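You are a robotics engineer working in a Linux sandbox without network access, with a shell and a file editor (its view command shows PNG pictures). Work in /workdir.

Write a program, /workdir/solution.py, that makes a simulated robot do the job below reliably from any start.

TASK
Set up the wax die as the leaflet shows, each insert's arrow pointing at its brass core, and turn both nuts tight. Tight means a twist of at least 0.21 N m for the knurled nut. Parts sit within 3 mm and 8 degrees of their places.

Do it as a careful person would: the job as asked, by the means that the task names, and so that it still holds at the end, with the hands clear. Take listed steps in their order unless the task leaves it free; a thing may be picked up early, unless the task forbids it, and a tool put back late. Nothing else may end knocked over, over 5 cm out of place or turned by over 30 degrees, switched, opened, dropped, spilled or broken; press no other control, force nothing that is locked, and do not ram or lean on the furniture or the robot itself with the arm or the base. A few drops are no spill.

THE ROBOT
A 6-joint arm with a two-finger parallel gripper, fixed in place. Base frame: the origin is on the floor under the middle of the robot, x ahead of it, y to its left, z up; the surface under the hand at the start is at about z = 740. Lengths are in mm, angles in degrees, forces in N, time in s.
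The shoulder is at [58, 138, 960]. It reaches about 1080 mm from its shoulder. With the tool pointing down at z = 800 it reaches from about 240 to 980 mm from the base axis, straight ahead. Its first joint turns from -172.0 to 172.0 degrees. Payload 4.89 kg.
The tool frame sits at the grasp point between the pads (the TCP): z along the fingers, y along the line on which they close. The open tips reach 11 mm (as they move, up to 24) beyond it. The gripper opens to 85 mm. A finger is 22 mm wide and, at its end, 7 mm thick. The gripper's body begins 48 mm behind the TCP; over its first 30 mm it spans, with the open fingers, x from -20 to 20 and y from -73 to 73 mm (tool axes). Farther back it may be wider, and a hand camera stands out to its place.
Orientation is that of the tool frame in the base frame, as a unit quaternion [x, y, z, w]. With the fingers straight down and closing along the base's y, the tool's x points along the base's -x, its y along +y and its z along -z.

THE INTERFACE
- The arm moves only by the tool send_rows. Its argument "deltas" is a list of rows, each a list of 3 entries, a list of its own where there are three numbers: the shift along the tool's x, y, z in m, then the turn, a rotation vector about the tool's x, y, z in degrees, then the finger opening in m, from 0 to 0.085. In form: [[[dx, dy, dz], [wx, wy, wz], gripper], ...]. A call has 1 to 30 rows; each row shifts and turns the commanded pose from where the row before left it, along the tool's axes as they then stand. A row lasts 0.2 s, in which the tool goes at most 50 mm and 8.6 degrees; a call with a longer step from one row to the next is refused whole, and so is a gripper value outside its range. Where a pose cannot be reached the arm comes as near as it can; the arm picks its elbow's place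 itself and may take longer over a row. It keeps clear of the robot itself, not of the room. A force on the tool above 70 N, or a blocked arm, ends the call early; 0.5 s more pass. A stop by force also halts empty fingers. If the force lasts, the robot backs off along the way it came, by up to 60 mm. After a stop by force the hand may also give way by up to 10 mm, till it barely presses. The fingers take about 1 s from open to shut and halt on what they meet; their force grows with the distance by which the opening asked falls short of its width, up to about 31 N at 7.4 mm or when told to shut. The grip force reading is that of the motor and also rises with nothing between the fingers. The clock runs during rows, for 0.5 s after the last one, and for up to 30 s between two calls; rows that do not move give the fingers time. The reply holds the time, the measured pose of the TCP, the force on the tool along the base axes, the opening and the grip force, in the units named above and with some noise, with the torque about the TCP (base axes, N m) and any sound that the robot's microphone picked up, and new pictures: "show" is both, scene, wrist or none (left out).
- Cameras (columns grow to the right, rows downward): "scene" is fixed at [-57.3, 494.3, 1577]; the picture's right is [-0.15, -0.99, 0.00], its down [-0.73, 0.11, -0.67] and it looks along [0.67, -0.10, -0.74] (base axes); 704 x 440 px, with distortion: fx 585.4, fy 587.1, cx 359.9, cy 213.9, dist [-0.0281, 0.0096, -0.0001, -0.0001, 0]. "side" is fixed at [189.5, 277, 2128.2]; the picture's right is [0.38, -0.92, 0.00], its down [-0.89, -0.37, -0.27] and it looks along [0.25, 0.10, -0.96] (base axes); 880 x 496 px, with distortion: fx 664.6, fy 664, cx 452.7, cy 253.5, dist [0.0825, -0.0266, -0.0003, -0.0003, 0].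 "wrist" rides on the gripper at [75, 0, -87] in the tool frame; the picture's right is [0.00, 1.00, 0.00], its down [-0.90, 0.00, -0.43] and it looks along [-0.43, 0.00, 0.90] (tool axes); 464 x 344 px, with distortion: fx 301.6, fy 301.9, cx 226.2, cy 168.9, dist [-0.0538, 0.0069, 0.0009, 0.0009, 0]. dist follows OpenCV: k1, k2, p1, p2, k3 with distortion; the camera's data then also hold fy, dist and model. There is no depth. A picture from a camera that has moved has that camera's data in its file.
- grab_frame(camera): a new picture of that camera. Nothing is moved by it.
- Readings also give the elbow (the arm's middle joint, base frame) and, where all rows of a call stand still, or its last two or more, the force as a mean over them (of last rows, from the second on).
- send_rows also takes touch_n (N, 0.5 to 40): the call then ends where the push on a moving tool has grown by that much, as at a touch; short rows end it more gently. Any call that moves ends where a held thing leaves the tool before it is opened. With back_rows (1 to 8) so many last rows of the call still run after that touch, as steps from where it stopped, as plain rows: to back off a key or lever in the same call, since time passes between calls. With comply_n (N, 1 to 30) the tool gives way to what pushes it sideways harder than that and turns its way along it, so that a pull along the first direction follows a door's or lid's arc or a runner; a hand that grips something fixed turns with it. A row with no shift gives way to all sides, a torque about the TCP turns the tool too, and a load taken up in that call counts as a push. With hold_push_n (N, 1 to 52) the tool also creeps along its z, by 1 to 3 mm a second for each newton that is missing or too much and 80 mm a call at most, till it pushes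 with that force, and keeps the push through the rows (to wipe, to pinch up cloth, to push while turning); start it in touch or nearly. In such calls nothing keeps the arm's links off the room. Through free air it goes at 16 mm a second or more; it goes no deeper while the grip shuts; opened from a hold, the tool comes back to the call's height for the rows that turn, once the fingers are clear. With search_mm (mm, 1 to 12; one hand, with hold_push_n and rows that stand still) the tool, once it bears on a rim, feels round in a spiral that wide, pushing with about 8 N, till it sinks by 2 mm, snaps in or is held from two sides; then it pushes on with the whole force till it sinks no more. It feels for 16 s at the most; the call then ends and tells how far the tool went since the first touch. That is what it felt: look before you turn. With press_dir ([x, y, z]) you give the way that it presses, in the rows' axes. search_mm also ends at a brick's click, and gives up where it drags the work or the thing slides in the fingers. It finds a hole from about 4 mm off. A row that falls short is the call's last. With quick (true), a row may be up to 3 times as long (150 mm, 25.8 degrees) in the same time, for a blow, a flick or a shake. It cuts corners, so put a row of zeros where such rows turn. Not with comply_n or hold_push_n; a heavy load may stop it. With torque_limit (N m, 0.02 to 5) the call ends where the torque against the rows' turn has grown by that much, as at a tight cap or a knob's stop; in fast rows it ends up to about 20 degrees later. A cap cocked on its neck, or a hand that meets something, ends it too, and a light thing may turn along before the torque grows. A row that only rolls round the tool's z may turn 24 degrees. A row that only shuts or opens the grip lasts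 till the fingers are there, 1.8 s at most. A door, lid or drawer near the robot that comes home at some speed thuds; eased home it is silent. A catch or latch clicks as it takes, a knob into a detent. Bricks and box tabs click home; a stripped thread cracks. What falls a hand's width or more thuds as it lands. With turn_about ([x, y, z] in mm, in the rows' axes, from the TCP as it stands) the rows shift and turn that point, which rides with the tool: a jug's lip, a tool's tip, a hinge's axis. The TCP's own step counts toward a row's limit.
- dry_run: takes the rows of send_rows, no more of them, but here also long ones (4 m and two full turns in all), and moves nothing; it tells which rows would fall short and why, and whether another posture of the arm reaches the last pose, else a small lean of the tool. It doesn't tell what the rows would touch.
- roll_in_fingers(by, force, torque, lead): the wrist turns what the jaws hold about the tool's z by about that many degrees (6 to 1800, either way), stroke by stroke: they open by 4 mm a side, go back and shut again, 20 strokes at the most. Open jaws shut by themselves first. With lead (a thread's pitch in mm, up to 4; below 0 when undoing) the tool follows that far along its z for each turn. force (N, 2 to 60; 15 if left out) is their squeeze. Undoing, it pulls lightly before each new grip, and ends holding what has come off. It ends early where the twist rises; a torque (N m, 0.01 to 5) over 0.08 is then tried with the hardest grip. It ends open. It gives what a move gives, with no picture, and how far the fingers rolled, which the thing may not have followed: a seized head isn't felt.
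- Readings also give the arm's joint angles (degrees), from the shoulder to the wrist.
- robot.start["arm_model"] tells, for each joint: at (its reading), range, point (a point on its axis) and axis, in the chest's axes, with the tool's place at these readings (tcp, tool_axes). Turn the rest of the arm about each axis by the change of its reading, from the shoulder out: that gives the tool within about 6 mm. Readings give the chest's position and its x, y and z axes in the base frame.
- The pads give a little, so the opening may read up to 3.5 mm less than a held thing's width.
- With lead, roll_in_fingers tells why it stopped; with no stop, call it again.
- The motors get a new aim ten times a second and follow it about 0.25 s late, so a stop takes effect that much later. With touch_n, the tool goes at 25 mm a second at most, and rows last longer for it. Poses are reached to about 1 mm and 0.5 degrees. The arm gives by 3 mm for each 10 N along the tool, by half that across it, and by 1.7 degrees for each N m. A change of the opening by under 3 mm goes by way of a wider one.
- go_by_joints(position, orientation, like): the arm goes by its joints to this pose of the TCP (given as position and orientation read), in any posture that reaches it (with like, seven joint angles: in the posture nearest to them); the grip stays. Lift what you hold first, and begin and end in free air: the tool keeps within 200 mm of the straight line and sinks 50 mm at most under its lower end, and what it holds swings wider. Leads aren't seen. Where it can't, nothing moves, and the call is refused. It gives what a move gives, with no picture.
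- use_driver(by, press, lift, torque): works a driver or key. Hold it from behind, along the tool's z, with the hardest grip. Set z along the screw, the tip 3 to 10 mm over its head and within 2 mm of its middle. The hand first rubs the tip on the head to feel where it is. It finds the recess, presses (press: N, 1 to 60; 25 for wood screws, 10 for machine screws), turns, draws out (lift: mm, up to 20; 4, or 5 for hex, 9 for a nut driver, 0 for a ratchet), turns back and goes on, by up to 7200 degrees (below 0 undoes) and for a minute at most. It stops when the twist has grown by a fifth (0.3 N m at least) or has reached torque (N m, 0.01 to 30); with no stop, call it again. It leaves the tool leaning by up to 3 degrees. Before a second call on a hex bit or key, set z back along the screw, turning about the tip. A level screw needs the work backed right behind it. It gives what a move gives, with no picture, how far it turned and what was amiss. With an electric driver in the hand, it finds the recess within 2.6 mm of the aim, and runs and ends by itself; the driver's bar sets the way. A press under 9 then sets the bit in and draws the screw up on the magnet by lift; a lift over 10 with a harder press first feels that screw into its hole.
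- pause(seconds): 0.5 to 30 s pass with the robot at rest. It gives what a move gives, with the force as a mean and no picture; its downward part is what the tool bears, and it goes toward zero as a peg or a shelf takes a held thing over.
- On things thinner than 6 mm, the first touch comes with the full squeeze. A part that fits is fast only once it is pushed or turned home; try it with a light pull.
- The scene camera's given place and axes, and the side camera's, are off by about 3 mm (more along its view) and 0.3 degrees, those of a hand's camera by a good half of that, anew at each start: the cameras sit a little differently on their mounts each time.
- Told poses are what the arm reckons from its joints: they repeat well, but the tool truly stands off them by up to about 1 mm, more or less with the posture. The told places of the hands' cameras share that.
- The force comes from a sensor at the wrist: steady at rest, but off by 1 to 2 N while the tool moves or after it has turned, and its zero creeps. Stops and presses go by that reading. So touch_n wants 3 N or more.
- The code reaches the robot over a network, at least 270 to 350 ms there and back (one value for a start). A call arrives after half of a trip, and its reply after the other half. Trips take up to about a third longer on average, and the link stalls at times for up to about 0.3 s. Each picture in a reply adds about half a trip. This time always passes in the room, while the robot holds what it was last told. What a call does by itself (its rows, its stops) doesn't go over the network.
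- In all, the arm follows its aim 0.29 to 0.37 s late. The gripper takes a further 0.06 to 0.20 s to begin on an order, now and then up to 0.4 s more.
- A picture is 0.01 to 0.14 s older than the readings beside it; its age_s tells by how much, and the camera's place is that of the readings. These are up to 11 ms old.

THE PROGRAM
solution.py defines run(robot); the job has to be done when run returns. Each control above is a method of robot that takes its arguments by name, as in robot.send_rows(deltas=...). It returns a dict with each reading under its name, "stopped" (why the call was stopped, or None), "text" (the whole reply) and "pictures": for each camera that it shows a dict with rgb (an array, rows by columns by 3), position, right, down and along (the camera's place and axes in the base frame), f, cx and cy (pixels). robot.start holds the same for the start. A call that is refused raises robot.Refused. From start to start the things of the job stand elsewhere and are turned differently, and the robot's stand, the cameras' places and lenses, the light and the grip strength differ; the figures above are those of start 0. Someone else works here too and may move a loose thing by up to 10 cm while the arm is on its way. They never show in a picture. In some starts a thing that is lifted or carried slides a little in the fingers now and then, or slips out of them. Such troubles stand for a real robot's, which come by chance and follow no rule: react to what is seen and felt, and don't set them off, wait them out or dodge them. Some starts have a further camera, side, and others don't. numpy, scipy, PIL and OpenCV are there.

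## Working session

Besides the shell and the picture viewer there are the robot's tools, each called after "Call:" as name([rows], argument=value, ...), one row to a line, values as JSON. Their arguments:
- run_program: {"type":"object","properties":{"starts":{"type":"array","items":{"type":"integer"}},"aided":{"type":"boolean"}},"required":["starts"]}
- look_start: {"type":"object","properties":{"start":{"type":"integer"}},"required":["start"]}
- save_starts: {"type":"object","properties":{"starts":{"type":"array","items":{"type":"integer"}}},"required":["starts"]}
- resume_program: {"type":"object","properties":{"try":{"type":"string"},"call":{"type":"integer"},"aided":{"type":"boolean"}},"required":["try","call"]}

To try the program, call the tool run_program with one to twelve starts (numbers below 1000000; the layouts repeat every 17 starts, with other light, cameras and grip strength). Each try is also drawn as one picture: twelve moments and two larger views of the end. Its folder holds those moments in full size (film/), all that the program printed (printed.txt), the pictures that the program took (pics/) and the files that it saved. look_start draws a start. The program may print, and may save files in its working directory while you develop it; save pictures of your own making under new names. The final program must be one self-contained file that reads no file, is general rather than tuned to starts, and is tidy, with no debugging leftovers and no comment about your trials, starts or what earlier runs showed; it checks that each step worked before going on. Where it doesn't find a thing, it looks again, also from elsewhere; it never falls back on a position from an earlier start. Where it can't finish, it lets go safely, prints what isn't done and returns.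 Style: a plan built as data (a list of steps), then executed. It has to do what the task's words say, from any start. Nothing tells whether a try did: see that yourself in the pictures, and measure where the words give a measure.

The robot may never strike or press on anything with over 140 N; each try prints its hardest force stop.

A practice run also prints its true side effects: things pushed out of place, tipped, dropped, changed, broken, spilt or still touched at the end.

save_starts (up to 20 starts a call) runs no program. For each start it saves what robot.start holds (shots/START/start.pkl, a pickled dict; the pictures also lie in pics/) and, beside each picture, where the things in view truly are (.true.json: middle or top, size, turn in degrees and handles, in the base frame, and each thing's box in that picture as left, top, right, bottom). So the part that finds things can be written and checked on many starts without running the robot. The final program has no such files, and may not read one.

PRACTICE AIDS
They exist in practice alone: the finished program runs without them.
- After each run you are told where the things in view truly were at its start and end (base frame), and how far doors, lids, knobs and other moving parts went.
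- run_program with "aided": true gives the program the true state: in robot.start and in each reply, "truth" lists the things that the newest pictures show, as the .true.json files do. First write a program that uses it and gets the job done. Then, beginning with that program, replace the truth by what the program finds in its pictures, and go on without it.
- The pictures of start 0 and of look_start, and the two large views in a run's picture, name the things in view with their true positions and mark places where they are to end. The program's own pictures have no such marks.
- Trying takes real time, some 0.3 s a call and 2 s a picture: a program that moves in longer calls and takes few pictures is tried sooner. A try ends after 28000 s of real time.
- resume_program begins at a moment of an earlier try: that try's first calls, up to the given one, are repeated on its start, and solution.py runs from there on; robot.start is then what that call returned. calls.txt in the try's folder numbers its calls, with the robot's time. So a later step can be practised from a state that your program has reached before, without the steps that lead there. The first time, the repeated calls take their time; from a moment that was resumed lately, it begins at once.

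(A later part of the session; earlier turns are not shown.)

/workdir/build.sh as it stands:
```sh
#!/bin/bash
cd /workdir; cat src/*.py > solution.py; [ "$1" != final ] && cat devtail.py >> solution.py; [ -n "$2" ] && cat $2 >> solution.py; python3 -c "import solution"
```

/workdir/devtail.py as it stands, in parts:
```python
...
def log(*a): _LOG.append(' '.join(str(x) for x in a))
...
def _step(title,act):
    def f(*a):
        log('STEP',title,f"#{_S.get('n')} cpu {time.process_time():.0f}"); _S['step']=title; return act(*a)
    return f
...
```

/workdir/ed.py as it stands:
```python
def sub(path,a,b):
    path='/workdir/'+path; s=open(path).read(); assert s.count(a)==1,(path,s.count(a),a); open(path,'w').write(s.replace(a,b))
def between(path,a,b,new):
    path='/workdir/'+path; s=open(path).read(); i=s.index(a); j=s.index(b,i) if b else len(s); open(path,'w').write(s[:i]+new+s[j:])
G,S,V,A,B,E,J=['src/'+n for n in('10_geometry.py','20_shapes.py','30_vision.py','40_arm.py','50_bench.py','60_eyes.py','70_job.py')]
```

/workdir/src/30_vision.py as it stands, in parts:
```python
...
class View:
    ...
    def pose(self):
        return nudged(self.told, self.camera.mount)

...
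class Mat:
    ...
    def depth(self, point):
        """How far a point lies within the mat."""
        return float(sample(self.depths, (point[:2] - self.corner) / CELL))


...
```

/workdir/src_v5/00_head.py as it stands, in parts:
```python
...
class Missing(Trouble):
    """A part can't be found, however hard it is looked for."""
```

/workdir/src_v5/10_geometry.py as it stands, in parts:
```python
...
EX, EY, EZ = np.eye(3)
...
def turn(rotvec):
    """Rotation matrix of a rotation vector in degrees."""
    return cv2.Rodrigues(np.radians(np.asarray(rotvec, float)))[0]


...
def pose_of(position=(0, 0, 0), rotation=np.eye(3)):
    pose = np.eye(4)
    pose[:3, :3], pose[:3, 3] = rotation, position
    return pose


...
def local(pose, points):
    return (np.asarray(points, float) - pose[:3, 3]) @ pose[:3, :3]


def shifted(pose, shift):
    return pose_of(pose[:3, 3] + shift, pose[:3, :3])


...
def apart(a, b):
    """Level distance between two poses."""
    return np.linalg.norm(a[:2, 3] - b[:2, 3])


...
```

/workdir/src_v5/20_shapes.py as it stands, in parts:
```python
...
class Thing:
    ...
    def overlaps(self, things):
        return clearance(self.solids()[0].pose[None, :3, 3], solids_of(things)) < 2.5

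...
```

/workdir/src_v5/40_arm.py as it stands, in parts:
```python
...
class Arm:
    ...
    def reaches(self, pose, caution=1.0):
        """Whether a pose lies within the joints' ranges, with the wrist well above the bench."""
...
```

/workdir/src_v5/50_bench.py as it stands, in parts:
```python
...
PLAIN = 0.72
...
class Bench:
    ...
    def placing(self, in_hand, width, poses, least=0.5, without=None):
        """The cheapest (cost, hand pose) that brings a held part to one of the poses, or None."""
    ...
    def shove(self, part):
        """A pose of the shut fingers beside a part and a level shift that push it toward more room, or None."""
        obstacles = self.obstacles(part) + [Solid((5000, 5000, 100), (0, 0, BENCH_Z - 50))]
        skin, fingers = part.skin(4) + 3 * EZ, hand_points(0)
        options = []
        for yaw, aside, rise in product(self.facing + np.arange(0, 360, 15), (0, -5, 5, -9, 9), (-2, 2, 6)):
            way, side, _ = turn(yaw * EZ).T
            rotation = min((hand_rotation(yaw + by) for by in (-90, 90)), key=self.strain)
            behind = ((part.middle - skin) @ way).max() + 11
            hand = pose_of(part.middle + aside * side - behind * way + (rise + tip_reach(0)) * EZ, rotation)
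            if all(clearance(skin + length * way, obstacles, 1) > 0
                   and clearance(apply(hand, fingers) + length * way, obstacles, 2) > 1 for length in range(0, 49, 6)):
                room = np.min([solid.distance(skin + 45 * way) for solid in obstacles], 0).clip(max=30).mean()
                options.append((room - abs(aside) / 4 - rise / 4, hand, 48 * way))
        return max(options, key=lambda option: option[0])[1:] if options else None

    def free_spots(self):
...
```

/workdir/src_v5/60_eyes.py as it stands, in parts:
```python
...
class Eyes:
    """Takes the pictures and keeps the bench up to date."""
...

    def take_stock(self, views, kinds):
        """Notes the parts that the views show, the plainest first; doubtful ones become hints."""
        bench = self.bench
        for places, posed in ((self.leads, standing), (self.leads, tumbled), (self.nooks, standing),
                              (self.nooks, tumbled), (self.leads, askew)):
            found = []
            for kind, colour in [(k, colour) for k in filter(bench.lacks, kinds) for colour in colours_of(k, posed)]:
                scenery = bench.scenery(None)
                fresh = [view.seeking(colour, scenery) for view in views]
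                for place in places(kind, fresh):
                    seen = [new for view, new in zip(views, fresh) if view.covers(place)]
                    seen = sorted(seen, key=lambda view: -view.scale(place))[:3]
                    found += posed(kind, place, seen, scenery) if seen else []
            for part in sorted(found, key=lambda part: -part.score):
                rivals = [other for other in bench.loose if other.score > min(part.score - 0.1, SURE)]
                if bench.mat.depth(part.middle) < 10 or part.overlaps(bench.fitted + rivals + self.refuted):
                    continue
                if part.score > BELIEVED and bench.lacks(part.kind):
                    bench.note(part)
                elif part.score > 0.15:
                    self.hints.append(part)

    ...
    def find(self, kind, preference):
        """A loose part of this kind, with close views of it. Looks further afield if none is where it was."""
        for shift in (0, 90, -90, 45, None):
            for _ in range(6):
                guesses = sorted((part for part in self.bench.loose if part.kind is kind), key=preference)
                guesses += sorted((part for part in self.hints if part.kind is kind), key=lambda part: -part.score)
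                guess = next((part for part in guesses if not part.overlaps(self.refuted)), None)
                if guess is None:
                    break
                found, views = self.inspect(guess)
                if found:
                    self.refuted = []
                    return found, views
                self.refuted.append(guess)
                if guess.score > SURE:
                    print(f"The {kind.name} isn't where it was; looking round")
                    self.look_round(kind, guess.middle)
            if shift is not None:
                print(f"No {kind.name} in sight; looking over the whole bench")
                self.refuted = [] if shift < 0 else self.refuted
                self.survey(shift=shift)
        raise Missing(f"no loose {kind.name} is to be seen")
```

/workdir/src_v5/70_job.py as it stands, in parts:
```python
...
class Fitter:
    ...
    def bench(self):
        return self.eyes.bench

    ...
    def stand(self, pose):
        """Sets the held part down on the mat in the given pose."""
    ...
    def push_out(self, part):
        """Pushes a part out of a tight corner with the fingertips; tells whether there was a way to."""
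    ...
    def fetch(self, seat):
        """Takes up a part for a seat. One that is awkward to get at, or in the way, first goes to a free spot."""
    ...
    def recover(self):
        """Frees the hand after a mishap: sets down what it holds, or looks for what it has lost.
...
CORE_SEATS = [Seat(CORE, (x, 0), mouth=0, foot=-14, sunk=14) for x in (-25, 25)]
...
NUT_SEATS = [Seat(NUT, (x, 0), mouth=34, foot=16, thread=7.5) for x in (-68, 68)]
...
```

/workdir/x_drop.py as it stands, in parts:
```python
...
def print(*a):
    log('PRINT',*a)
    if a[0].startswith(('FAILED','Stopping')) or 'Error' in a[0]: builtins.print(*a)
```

```bash
cd /workdir && for r in 019_start67 019_start70 019_start73; do echo == $r; grep -v '^     \.' runs/$r/log.txt | cut -c1-260; done
```

```text
== 019_start67
STEP measure the die and find the parts #None cpu 1
CALIB half[760.3 321.8 755. ] t0.0 y-45.1 s0.00 [-0.9   3.19  0.44  0.01 -0.18 -0.1 ] [-0.02  0.  ] 0.95
SURVEY 52s half[907.2 206.7 747.4] t0.2 y37.9 s0.92; nut[946.2  37.2 747.6] t0.0 y-0.0 s0.89; bush[822.6 245.2 759.6] t0.1 y0.0 s0.86; dowel[749.4 461.6 755.5] t0.1 y-0.0 s0.85; insert[661.9 500.4 762. ] t0.0 y-129.5 s0.80; dowel[477.4 530.9 754.9] t0.0 y0.0 s
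STEP half #32 cpu 60
 inspect #36 half[907.2 206.7 747.4] t0.2 y37.9 s0.92 -> half[907.3 206.9 747.4] t0.1 y37.8 s1.01 TRUE-est [-0.3  0.1  0.6] t0 y38.0
PRETEND
 pick yaw/lean 38.0 [-0. -0.  0.] w54 o66 gap6.2 cost43.6 STAGE
    #41 t149.7 send {'touch_n': 6} [906.9, 206.4, 788.1] F [0.3, 0.3, 0.3] M [-0.01, 0.02, 0.0] o 66.4 0.0 
    #42 t152.2 send {'touch_n': 5} [907.0, 206.8, 766.5] F [0.8, -0.3, 0.1] M [0.03, 0.12, 0.01] o 66.4 0.0 
    #46 t164.3 send {'touch_n': 3} [653.7, 174.4, 771.8] F [-0.3, -0.1, -2.0] M [0.19, -0.28, 0.07] o 54.0 40.8 stopped in row 16: touch
 let go: foot in die [  29.14 -179.1    -9.26]
 inspect #52 half[654.  173.4 748.2] t179.9 y37.8 s1.00 -> half[654.4 174.9 747.6] t0.0 y37.7 s1.02 TRUE-est [-0.4  0.1  0.4] t0 y38.0
 pick yaw/lean 38.0 [-0. -0.  0.] w54 o66 gap3.5 cost0.0 
    #55 t186.2 send {'touch_n': 6} [653.8, 175.3, 788.6] F [0.0, -0.5, 0.3] M [0.07, -0.02, 0.01] o 66.4 0.0 
    #59 t193.0 send {'touch_n': 5} [654.1, 174.0, 764.0] F [0.8, 0.4, 0.3] M [-0.07, 0.12, 0.04] o 66.4 0.0 
RESULT fetched TRUE-est [-0.3  0.1  1.5] t0 y38.0
    #64 t206.2 send {'touch_n': 3} [653.0, 172.6, 764.1] F [0.2, 0.1, -3.2] M [-0.02, 0.02, 0.01] o 54.0 40.7 stopped in row 26: touch
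 let go: foot in die [  29.96 -180.48  -30.59]
STEP push #66 cpu 127
 inspect #70 nut[1021.5  212.5  747.5] t0.1 y-0.0 s0.69 -> nut[1021.3  213.5  748.9] t0.0 y0.0 s0.97 TRUE-est [-0.3  0.5 -0.9] t0 y-149.0
 shove (array([261.,  84.,  16.]), array([ 0., 48.,  0.]))
    #71 t243.1 send {} [1000.6, 219.3, 843.6] F [1.9, -0.2, -1.3] M [0.04, 0.23, 0.01] o 0.0 32.3 out of reach, approached as far as the arm can: row 10 (row 10: joint 3 at its end (1 is at the shoulder); short by 3.0 mm and 7.0 degrees)
    #72 t244.5 send {} [998.7, 216.7, 840.0] F [0.7, -0.4, 0.2] M [0.06, 0.1, 0.02] o 0.0 33.0 out of reach, approached as far as the arm can: row 2 (row 2: joint 3 at its end (1 is at the shoulder); short by 4.0 mm and 7.0 degrees)
    #73 t245.8 send {} [996.8, 214.1, 837.4] F [1.9, -0.4, -0.3] M [0.06, 0.27, 0.0] o 0.0 33.2 out of reach, approached as far as the arm can: row 2 (row 2: joint 3 at its end (1 is at the shoulder); short by 4.0 mm and 7.0 degrees)
    #74 t247.0 send {} [996.0, 212.0, 835.6] F [1.7, 0.8, 0.7] M [-0.11, 0.28, -0.03] o 0.0 32.7 out of reach, approached as far as the arm can: row 1 (row 1: joint 3 at its end (1 is at the shoulder); short by 2.0 mm and 3.0 degrees)
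    #75 t248.2 send {} [994.9, 210.6, 834.5] F [1.5, -0.3, 0.3] M [0.03, 0.21, -0.01] o 0.0 33.0 out of reach, approached as far as the arm can: row 1 (row 1: joint 3 at its end (1 is at the shoulder); short by 2.0 mm and 3.0 degrees)
    #76 t252.3 send {'touch_n': 5} [995.3, 210.8, 789.2] F [-0.6, 0.0, -0.6] M [0.01, -0.09, -0.02] o 0.0 33.1 
    #77 t254.1 send {'touch_n': 10} [998.8, 216.4, 789.2] F [-0.2, -1.0, 0.2] M [0.14, -0.03, 0.04] o 0.0 32.8 out of reach, approached as far as the arm can: row 4 (row 4: joint 3 at its end (1 is at the shoulder); short by 5.0 mm and 0.0 degrees)
RESULT push True
 inspect #83 nut[1016.3  233.9  767.2] t0.0 y0.0 s0.97 -> nut[1021.3  213.9  748.6] t0.0 y-0.0 s1.00 TRUE-est [-0.3  0.1 -0.6] t0 y-149.0
PRINT The wax die is set up and both nuts are tight.
== 019_start70
STEP measure the die and find the parts #None cpu 1
CALIB half[724.7 356.9 755. ] t0.0 y-45.2 s0.00 [-1.26  0.33 -1.64  0.01  0.07  0.16] [-0.   -0.01] 0.96
SURVEY 52s half[696.5 151.8 748.3] t0.1 y37.9 s0.89; nut[822.1 202.  747.9] t0.0 y-0.0 s0.92; nut[878.8 245.5 748.1] t0.0 y-0.0 s0.90; bush[411.5 436.5 751.7] t0.0 y-0.0 s0.88; dowel[720.4 461.8 755.8] t0.1 y-0.0 s0.86; core[661.3 559.5 763. ] t0.0 y0.0 s0.82;
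STEP half #32 cpu 58
 inspect #36 half[696.5 151.8 748.3] t0.1 y37.9 s0.89 -> half[696.8 151.8 747.5] t0.2 y37.8 s1.01 TRUE-est [0.2 0.2 0.5] t0 y-142.0
PRETEND
 pick yaw/lean 38.0 [-33.  43.   0.] w54 o66 gap0.7 cost19.9 STAGE
    #41 t150.4 send {'touch_n': 6} [705.7, 158.9, 788.8] F [-0.3, 0.1, -0.6] M [-0.06, 0.04, 0.03] o 66.4 0.0 
    #42 t153.0 send {'touch_n': 5} [706.0, 159.0, 765.7] F [0.2, 0.3, -0.1] M [-0.02, 0.01, 0.02] o 66.4 0.1 
    #43 t157.6 send {'touch_n': 3} [705.9, 159.0, 759.2] F [0.2, -0.1, 1.2] M [0.01, -0.02, 0.0] o 66.4 0.5 stopped in row 16: touch
    #48 t174.1 send {'touch_n': 3} [596.5, 305.3, 831.1] F [0.3, 0.1, -2.3] M [-0.06, 0.09, 0.04] o 54.0 26.7 stopped in row 25: touch
    #49 t179.2 send {'touch_n': 20} [551.4, 269.9, 790.6] F [-1.3, -0.7, -0.9] M [0.07, -0.14, 0.0] o 4.8 1.1 stopped in row 21: the held thing left the tool; the commanded pose is now the measured one
 let go: foot in die [ -59.41 -176.2    10.2 ]
 inspect #61 half[551.6 270.8 748.4] t0.0 y-142.7 s1.00 -> half[556.  269.1 747.7] t179.9 y-146.4 s0.82 TRUE-est [ 0.  -0.1  0.3] t180 y34.0
 pick yaw/lean 34.0 [-30.  45.   0.] w54 o66 gap0.7 cost19.9 STAGE
    #66 t278.5 send {'touch_n': 6} [565.7, 276.0, 788.7] F [0.3, 0.9, -0.1] M [-0.07, 0.05, 0.05] o 66.4 0.0 
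    #67 t281.1 send {'touch_n': 5} [565.4, 276.2, 766.1] F [0.5, -0.2, 0.4] M [0.04, -0.01, -0.02] o 66.4 0.1 
    #68 t285.4 send {'touch_n': 3} [565.9, 276.3, 759.0] F [-0.1, -0.2, 0.5] M [-0.01, 0.01, 0.0] o 66.4 0.0 stopped in row 16: touch
    #73 t302.8 send {'touch_n': 3} [713.0, 188.2, 831.6] F [0.0, -0.1, -1.9] M [0.03, -0.01, 0.03] o 54.0 27.0 stopped in row 23: touch
    #74 t307.7 send {'touch_n': 20} [679.4, 142.0, 791.0] F [-0.4, -0.6, -0.9] M [0.07, -0.03, 0.02] o 21.6 1.4 stopped in row 21: the held thing left the tool; the commanded pose is now the measured one
 let go: foot in die [ 119.25 -175.93   10.13]
 inspect #80 half[679.  142.5 748.2] t0.0 y53.9 s1.00 -> None TRUE-est [36.   2.5 -0.2] t0 y-109.0
PRINT The upper die half isn't where it was; looking round
ROUND #86 upper die half [679. 143. 748.]  TRUE [([715.0, 145.0, 748.0], 0)]
PRINT No upper die half in sight; looking over the whole bench
PRINT Stopping: dev: no survey. Not done: half; push.
== 019_start73
STEP measure the die and find the parts #None cpu 0
CALIB half[618.9 464.  755. ] t0.0 y-45.0 s0.00 [-1.05 -1.29  4.17 -0.01 -0.2   0.14] [ 0.05 -0.03] 0.95
SURVEY 36s half[827.3 212.1 747.9] t0.1 y42.6 s0.91; bush[429.4 404.  751.8] t0.1 y-0.0 s0.87; dowel[513.8 350.6 755.6] t0.0 y0.0 s0.84; nut[636.9 310.3 747.8] t0.0 y-0.0 s0.80; core[613.6 601.6 756.9] t0.1 y-0.0 s0.78; core[450.6 759.  756.9] t0.1 y-0.0 s0.76
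STEP half #32 cpu 42
 inspect #36 half[827.3 212.1 747.9] t0.1 y42.6 s0.91 -> half[827.1 212.2 748.2] t0.1 y42.6 s1.01 TRUE-est [-0.1 -1.2 -0.2] t0 y43.0
PRETEND
 pick yaw/lean 43.0 [ 0.  0. -0.] w54 o66 gap7.0 cost43.6 STAGE
PRINT Trying again the upper die half has moved
 inspect #51 half[827.1 212.2 748.2] t179.9 y42.6 s1.01 -> None TRUE-est [-39.1 -59.2  -0.2] t0 y42.0
PRINT The upper die half isn't where it was; looking round
ROUND #57 upper die half [827. 212. 748.]  TRUE [([788.0, 153.0, 748.0], 0)]
PRINT No upper die half in sight; looking over the whole bench
PRINT Stopping: dev: no survey. Not done: half; push.
```

```bash
cd /workdir && cat > e32.py <<'E'
from ed import *
sub(E,'''                if bench.mat.depth(part.middle) < 10 or part.overlaps(bench.fitted + rivals + self.refuted):
''','''                if bench.mat.depth(part.middle) < 10 or part.overlaps(bench.fitted + rivals) or self.is_refuted(part):
''')
sub(E,'''if not part.overlaps(self.refuted)), None)''','''if not self.is_refuted(part)), None)''')
sub(E,'''    def take_stock(self, views, kinds):
''','''    def is_refuted(self, part):
        return part.score < PLAIN and any(apart(part.pose, other.pose) < 10 for other in self.refuted)

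    def take_stock(self, views, kinds):
''')
sub(B,'''        return max(options, key=lambda option: option[0])[1:] if options else None
''','''        options.sort(key=lambda option: -option[0])
        return next(((hand, shift) for _, hand, shift in options
                     if all(self.arm.reaches(shifted(hand, by)) for by in (0, shift, 80 * EZ))), None)
''')
E
python3 e32.py; cat x_drop.py; cat x_tumble.py
```

```text
# ---- DEV drop experiment
_rng=np.random.default_rng(int(time.time()*1000)%100000)
_carry=Fitter.carry_to
def _truth(kind):
    return [t for t in _S.get('truth') or [] if t['name']==kind.name]
def _carry2(self,hand):
    if _S.get('drops',0)<=0 or self.grasp.stand is not None or apart(hand,self.arm.pose)<20: return _carry(self,hand)
    _S['drops']-=1; arm=self.arm; B=self.bench
    way=B.route(hand,self.held.skin(10)); st=[];p=arm.pose
    for g in way: st+=arm.path(p,g,30); p=g
    big=[s for t in B.scenery(self.held.kind) if t.kind.hole_depth for s in t.solids()]
    near=[i for i,s in enumerate(st) if i>2 and clearance(np.array([[*s[:2,3],745]]),big)<(50 if self.held.kind is UPPER_HALF else 18)]
    near=[i for i in near if apart(st[i],st[i-1])>5 or i==near[-1]]
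    k=int(_rng.choice(near)); rows=[];p=arm.pose
    for i,s in enumerate(st[:k+4]+[st[min(k+3,len(st)-1)]]*3):
        d=inv(p)@s; d=np.round(np.r_[d[:3,3],rotvec_of(d[:3,:3])],1); p=nudged(p,d)
        rows.append([(d[:3]/1000).tolist(),d[3:].tolist(),(self.grasp.width+4)/1000 if i>=k else 0])
    for i in range(0,len(rows),30):
        arm.reading=self.robot.send_rows(deltas=rows[i:i+30])
        if arm.reading['stopped']: break
    arm.grip(0,still=6)
    r=self.robot.grab_frame(camera='scene'); log('DROP',f"#{_S['n']}",self.held.kind.name,'at die',local(B.die.pose,st[k][:3,3])[:2].round(),[(local(B.die.pose,t['centre']).round()-15*EZ,t['tilt']) for t in _truth(self.held.kind)])
    _S['dropped']=st[k][:3,3]
    raise Trouble('dev drop')
Fitter.carry_to=_carry2
_survey=Eyes.survey
def _survey2(self,extra_views=(),shift=0.0):
    if extra_views: return _survey(self,extra_views,shift)
    if traceback.extract_stack()[-2].name=='find': raise Missing('dev: no survey')
Eyes.survey=_survey2
def _tolerant(title,act):
    def f(F,*a):
        _S['drops']=DROPS.get(a[0].kind,1) if a else 0
        try: act(F,*a); log('RESULT ok',title)
        except Trouble as t:
            print('FAILED',title,t); F.recover()
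            for t in [t for t in _truth(a[0].kind) if t['tilt']>2 or np.linalg.norm((t['centre']-_S['dropped'])[:2])<70]:
                c=np.array(t['centre'],float)
                if all(np.linalg.norm(c-p.middle)>4 for p in F.bench.fitted):
                    log('EXTRA',f"#{_S['n']}",t)
                    for sw,sl in((-45,35),(45,35),(95,15),(0,15),(-95,15)): F.eyes.look_at(c,sw,215 if a[0].kind is UPPER_HALF else 165,sl)
            if a[0].kind is UPPER_HALF: raise
    return f
DROPS={}
PLAN=[(t,_tolerant(t,a),*r) for t,a,*r in PLAN[:11]]
Fitter.run_down=lambda s,d:None
def print(*a):
    log('PRINT',*a)
    if a[0].startswith(('FAILED','Stopping')) or 'Error' in a[0]: builtins.print(*a)


# ---- DEV tumble experiment
_rng=np.random.default_rng(int(time.time()*1000)%100000)
def _truth(kind):
    return [t for t in _S.get('truth') or [] if t['name']==kind.name]
def _survey2(self,extra_views=(),shift=0.0,_s=Eyes.survey):
    if extra_views: return _s(self,extra_views,shift)
    raise Missing('dev: no survey')
Eyes.survey=_survey2
def _play(F,seat,n):
    for i in range(n+1):
        for k in range(3):
            try: F.fetch(seat); break
            except Trouble as t:
                print('Trying again',t); F.recover()
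                if isinstance(t,Missing) or k==2:
                    print('FAILED',seat.kind.name,t); F.robot.grab_frame(camera='scene')
                    for t in _truth(seat.kind):
                        if t['tilt']>2:
                            log('EXTRA',f"#{_S['n']}",t)
                            for sw,sl in((-45,35),(45,35),(95,15),(0,15),(-95,15)): F.eyes.look_at(np.array(t['centre'],float),sw,165,sl)
                    return
        F.robot.grab_frame(camera='wrist'); log('RESULT fetched',_tr(seat.kind,F.carried().middle))
        if i==n: return F.put_aside()
        spot=F.bench.free_spots()[0]; yaw=F.bench.facing+_rng.uniform(-25,25); R=hand_rotation(yaw)
        R=turn(R[:,1]*-_rng.uniform(15,45))@R
        try: F.carry_to(pose_of(spot+_rng.uniform(60,110)*EZ,R))
        except Trouble as t: print(t)
        F.arm.grip(F.grasp.width+8,still=6); F.arm.grip(0,still=4)
        F.robot.grab_frame(camera='scene'); log('DROP',f"#{_S['n']}",spot.round(),[(t['centre'],t['tilt']) for t in _truth(seat.kind)])
        F.recover()
        c=[p for p in F.bench.loose if p.kind is seat.kind]
        if seat.kind.count==2:
            if i==0: _S['twin']=[p for p in _S['first'] if p.kind is seat.kind and p in c]
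            for p in _S['twin']:
                if p in F.bench.loose: F.bench.loose.remove(p); F.bench.fitted.append(p)
def _first(F): _S['first']=list(F.bench.loose)
PLAN=PLAN[:1]+[('first',_first)]+[(s.kind.name,_step(s.kind.name,_play),s,n) for s,n in ((NUT_SEATS[0],4),(CORE_SEATS[0].__class__(BUSH,(0,0),16,4),3),(INSERT_SEATS[0],1))]
def _homes(self,seat): return [self.bench.die.pose@pose_of((*seat.place,15+seat.foot+seat.kind.height/2),turn(y*EZ)) for y in seat.yaws]
Fitter.homes=_homes
def print(*a):
    log('PRINT',*a)
    if str(a[0]).startswith(('FAILED','Stopping')) or 'Error' in str(a[0]): builtins.print(*a)
```

```bash
cd /workdir && cat > e33.py <<'E'
from ed import *
sub(E,'''        return part.score < PLAIN and any(apart''','''        return any(apart''')
E
python3 e33.py; cat > x_push.py <<'E'


# ---- DEV push experiment
def _survey2(self,extra_views=(),shift=0.0,_s=Eyes.survey):
    if extra_views: return _s(self,extra_views,shift)
    raise Missing('dev: no survey')
Eyes.survey=_survey2
def _push(F,seat,x,y,z):
    for k in range(3):
        try:
            F.fetch(seat); B=F.bench
            poses=[B.die.pose@pose_of((x,y,z+seat.kind.height/2),turn(w*EZ)) for w in range(0,360,10)]
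            F.stand(B.placing(F.held.pose,F.grasp.width,poses)[1]@F.held.pose); break
        except Missing: raise
        except Trouble as t: print('Trying again',t); F.recover()
    part,_=F.eyes.find(seat.kind,lambda p:apart(p.pose,poses[0]))
    log('RESULT push',F.push_out(part)); part,_=F.eyes.find(seat.kind,lambda p:apart(p.pose,part.pose)); log('RESULT at',local(B.die.pose,part.middle),part.tilt)
PLAN=PLAN[:1]+[('push',_step('push',_push),NUT_SEATS[0],30,-43,-7),('push',_step('push',_push),CORE_SEATS[0],-94,0,-7)]
E
./build.sh dev x_push.py
```

```text
(no output)
```

Call:
run_program(starts=[67,70], aided=true)

```text
start 67: the program ran to its end; ended at 298 s after 94 calls; force stops 0; side effects: none; picture: runs/020_start67/film.png
truly, at the start (base frame, mm): ring core middle [729.0, 691.0, 757.0], turned 40.0 degrees; guide dowel middle [477.0, 531.0, 756.0], turned 38.0 degrees; head insert middle [579.0, 615.0, 756.0], turned -140.0 degrees; ring core middle [698.0, 540.0, 763.0], turned -43.0 degrees; guide dowel middle [749.0, 462.0, 756.0], turned 142.0 degrees; head insert middle [661.0, 501.0, 762.0], turned 47.0 degrees; upper die half middle [907.0, 207.0, 748.0], turned 38.0 degrees; nozzle bush middle [822.0, 246.0, 760.0], turned 41.0 degrees; knurled nut middle [946.0, 38.0, 748.0], turned -83.0 degrees; knurled nut middle [1021.0, 214.0, 748.0], turned -149.0 degrees; cast ribbed ring middle [433.0, 538.0, 744.0], turned -132.0 degrees; cast oval ring middle [404.0, 593.0, 746.0], turned -86.0 degrees; cast signet ring middle [476.0, 581.0, 743.0], turned 14.0 degrees; broken ring middle [447.0, 636.0, 744.0], turned 143.0 degrees; cast oval ring middle [517.0, 621.0, 746.0], turned -123.0 degrees; broken ring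 middle [393.0, 664.0, 744.0], turned 148.0 degrees
truly, at the end (base frame, mm): ring core middle [729.0, 691.0, 757.0], turned 40.0 degrees; guide dowel middle [477.0, 531.0, 756.0], turned 38.0 degrees; head insert middle [579.0, 615.0, 756.0], turned -140.0 degrees; ring core middle [694.0, 388.0, 765.0], turned 52.0 degrees; guide dowel middle [749.0, 462.0, 756.0], turned 142.0 degrees; head insert middle [661.0, 501.0, 762.0], turned 47.0 degrees; upper die half middle [907.0, 207.0, 748.0], turned 38.0 degrees; nozzle bush middle [822.0, 246.0, 760.0], turned 41.0 degrees; knurled nut middle [721.0, 300.0, 756.0], turned -102.0 degrees; knurled nut middle [1021.0, 214.0, 748.0], turned -149.0 degrees; parts block middle [625.0, 502.0, 749.0], turned -43.0 degrees
The wax die is set up and both nuts are tight.
real 283 cpu 103

start 70: the program ran to its end; ended at 307 s after 97 calls; force stops 0; side effects: none; picture: runs/020_start70/film.png
truly, at the start (base frame, mm): ring core middle [601.0, 657.0, 757.0], turned 38.0 degrees; guide dowel middle [822.0, 356.0, 756.0], turned 6.0 degrees; head insert middle [585.0, 559.0, 762.0], turned 45.0 degrees; ring core middle [661.0, 559.0, 763.0], turned -45.0 degrees; guide dowel middle [720.0, 462.0, 756.0], turned 138.0 degrees; head insert middle [613.0, 449.0, 756.0], turned 52.0 degrees; upper die half middle [697.0, 152.0, 748.0], turned -142.0 degrees; nozzle bush middle [412.0, 437.0, 752.0], turned 113.0 degrees; knurled nut middle [823.0, 202.0, 748.0], turned -14.0 degrees; knurled nut middle [879.0, 246.0, 748.0], turned -17.0 degrees; cast ribbed ring middle [398.0, 573.0, 744.0], turned -132.0 degrees; parts block middle [587.0, 523.0, 749.0], turned -45.0 degrees
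truly, at the end (base frame, mm): ring core middle [601.0, 657.0, 757.0], turned 38.0 degrees; guide dowel middle [822.0, 356.0, 756.0], turned 6.0 degrees; head insert middle [585.0, 559.0, 762.0], turned 45.0 degrees; ring core middle [659.0, 424.0, 765.0], turned 50.0 degrees; guide dowel middle [720.0, 462.0, 756.0], turned 138.0 degrees; head insert middle [613.0, 449.0, 756.0], turned 52.0 degrees; upper die half middle [697.0, 152.0, 748.0], turned -142.0 degrees; nozzle bush middle [412.0, 437.0, 752.0], turned 113.0 degrees; knurled nut middle [823.0, 202.0, 748.0], turned -14.0 degrees; knurled nut middle [746.0, 272.0, 756.0], turned 8.0 degrees; parts block middle [587.0, 523.0, 749.0], turned -45.0 degrees
The wax die is set up and both nuts are tight.
real 302 cpu 100
```

```bash
cd /workdir && for r in 020_start67 020_start70; do echo == $r; grep -v '^     \.' runs/$r/log.txt | cut -c1-230 | tail -n +4; done
```

```text
== 020_start67
STEP push #32 cpu 51
 inspect #36 nut[946.1  37.5 747.7] t0.0 y0.0 s0.91 -> nut[946.3  37.6 748.2] t0.0 y-0.0 s0.96 TRUE-est [-0.3  0.4 -0.2] t0 y-83.0
 pick yaw/lean 40.0 [ 0.  0. -0.] w28 o40 gap4.2 cost0.0 
    #39 t113.8 send {'touch_n': 6} [945.8, 37.2, 791.9] F [-0.2, 0.5, 0.0] M [-0.09, -0.03, -0.03] o 40.0 0.0 
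    #40 t116.3 send {'touch_n': 5} [945.9, 38.0, 768.1] F [0.4, -0.3, -0.4] M [0.04, 0.03, 0.02] o 40.0 0.1 
    #44 t130.7 send {'touch_n': 3} [751.1, 270.2, 776.4] F [-0.5, 0.6, 0.6] M [-0.09, -0.07, 0.02] o 28.0 40.7 stopped in row 26: touch
 let go: foot in die [ 30.07 -42.93 -21.72]
 inspect #50 nut[751.1 270.4 756. ] t0.1 y4.9 s1.00 -> nut[751.2 270.2 756.2] t0.0 y-0.0 s0.95 TRUE-est [-0.2 -0.2 -0.2] t0 y-78.0
 shove (array([ 56., -45.,  23.]), array([-46., -12.,   0.]))
    #52 t155.8 send {'touch_n': 5} [767.5, 250.2, 777.9] F [0.7, -0.1, 0.3] M [0.01, 0.07, 0.03] o 0.0 33.4 
    #53 t160.4 send {'touch_n': 10} [726.7, 273.9, 778.0] F [0.5, -0.1, -0.1] M [-0.02, 0.06, -0.04] o 0.0 33.4 
RESULT push True
 inspect #59 nut[709.8 294.1 756. ] t0.0 y-0.0 s0.95 -> nut[721.6 300.  756. ] t0.0 y-0.0 s0.95 TRUE-est [-0.6  0.  -0. ] t0 y-102.0
RESULT at [-11.77 -42.92   1.08] 0.025098756217765104
STEP push #59 cpu 64
 inspect #63 core[698.5 539.9 762.9] t0.0 y-0.0 s0.77 -> core[698.8 540.2 762.8] t0.0 y0.0 s0.81 TRUE-est [-0.8 -0.2  0.2] t0 y-43.0
 pick yaw/lean 40.0 [-0. -0.  0.] w20 o32 gap8.0 cost0.0 
    #66 t193.9 send {'touch_n': 6} [699.2, 540.6, 815.8] F [-0.2, -0.3, -0.4] M [0.05, -0.02, 0.01] o 32.3 0.2 
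    #67 t196.6 send {'touch_n': 5} [699.2, 540.3, 789.6] F [0.8, -0.3, 0.4] M [0.02, 0.11, 0.0] o 32.3 0.2 
    #71 t211.5 send {'touch_n': 3} [694.6, 388.9, 791.8] F [0.0, 0.5, 0.1] M [-0.06, 0.05, 0.01] o 19.2 40.4 stopped in row 24: touch
 let go: foot in die [-93.35   0.59 -22.23]
 inspect #83 core[693.9 388.5 764.9] t0.1 y94.9 s1.00 -> core[696.5 387.9 765.1] t6.0 y7.9 s0.70 TRUE-est [-2.5  0.1 -0.1] t0 y52.0
 shove None
RESULT push False
 inspect #93 core[696.5 387.9 765.1] t6.0 y7.9 s0.70 -> core[694.8 388.3 765.1] t0.0 y-0.0 s0.64 TRUE-est [-0.8 -0.3 -0.1] t0 y52.0
RESULT at [-93.16   0.5   10.18] 0.010242753404706874
PRINT The wax die is set up and both nuts are tight.
== 020_start70
STEP push #32 cpu 51
 inspect #36 nut[879.4 245.8 747.9] t0.0 y0.0 s0.93 -> nut[879.4 245.9 747.3] t0.1 y-0.0 s0.97 TRUE-est [-0.4  0.1  0.7] t0 y-17.0
 pick yaw/lean 40.0 [ 0.  0. -0.] w28 o40 gap3.3 cost0.0 
    #39 t114.7 send {'touch_n': 6} [879.9, 246.2, 791.3] F [-0.4, -0.3, 0.2] M [0.05, -0.05, -0.02] o 40.0 0.0 
    #40 t117.6 send {'touch_n': 5} [879.6, 246.0, 767.2] F [0.5, -0.1, -0.5] M [0.03, 0.06, 0.01] o 40.0 0.0 
    #44 t131.5 send {'touch_n': 3} [715.9, 306.4, 775.3] F [0.7, 0.1, 0.3] M [0.01, 0.05, 0.03] o 28.0 27.3 stopped in row 26: touch
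 let go: foot in die [ 29.56 -42.32 -22.63]
 inspect #50 nut[715.6 305.3 756. ] t0.0 y5.0 s1.00 -> nut[715.4 305.9 755.7] t0.0 y-0.0 s0.96 TRUE-est [0.6 0.1 0.3] t0 y-12.0
 shove (array([  3., -45.,  23.]), array([ 46., -12.,   0.]))
    #55 t163.2 send {'touch_n': 5} [695.9, 323.3, 778.1] F [0.6, 0.2, 0.1] M [-0.01, 0.08, 0.01] o 0.0 21.5 
    #56 t167.9 send {'touch_n': 10} [719.9, 281.2, 777.3] F [-0.4, 0.2, 0.4] M [-0.03, 0.03, -0.02] o 0.0 21.8 
RESULT push True
 inspect #62 nut[740.  264.3 755.3] t0.0 y-0.0 s0.96 -> nut[745.5 272.3 755.5] t0.0 y0.0 s0.95 TRUE-est [ 0.5 -0.3  0.5] t0 y8.0
RESULT at [ 74.48 -45.21   0.5 ] 0.045640711635569806
STEP push #62 cpu 62
 inspect #66 core[660.9 559.7 762.9] t0.0 y0.0 s0.84 -> core[660.9 559.4 762.9] t0.0 y0.0 s0.86 TRUE-est [ 0.1 -0.4  0.1] t0 y-45.0
 pick yaw/lean 40.0 [-0. -0.  0.] w20 o32 gap7.9 cost0.0 
    #69 t201.0 send {'touch_n': 6} [661.0, 559.8, 816.2] F [0.8, 0.5, -0.5] M [-0.06, 0.13, -0.01] o 32.3 0.0 
    #70 t203.8 send {'touch_n': 5} [661.1, 559.6, 789.4] F [0.0, -0.4, 0.3] M [0.04, -0.01, 0.02] o 32.3 0.0 
    #74 t219.2 send {'touch_n': 3} [658.7, 424.0, 791.3] F [-0.2, 0.2, 0.7] M [0.0, -0.04, -0.01] o 19.2 26.1 stopped in row 25: touch
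 let go: foot in die [-93.8    0.63 -22.21]
 inspect #86 core[658.3 423.4 765. ] t0.0 y95.0 s1.00 -> core[658.8 423.9 764.4] t0.0 y0.0 s0.71 TRUE-est [0.2 0.1 0.6] t0 y50.0
 shove None
RESULT push False
 inspect #96 core[658.8 423.9 764.4] t0.0 y0.0 s0.71 -> core[658.8 423.9 764.4] t0.1 y-0.0 s0.70 TRUE-est [0.2 0.1 0.6] t0 y50.0
RESULT at [-93.94   0.71   9.33] 0.0785484120793575
PRINT The wax die is set up and both nuts are tight.
```

```bash
cd /workdir && ./build.sh
```

```text
(no output)
```

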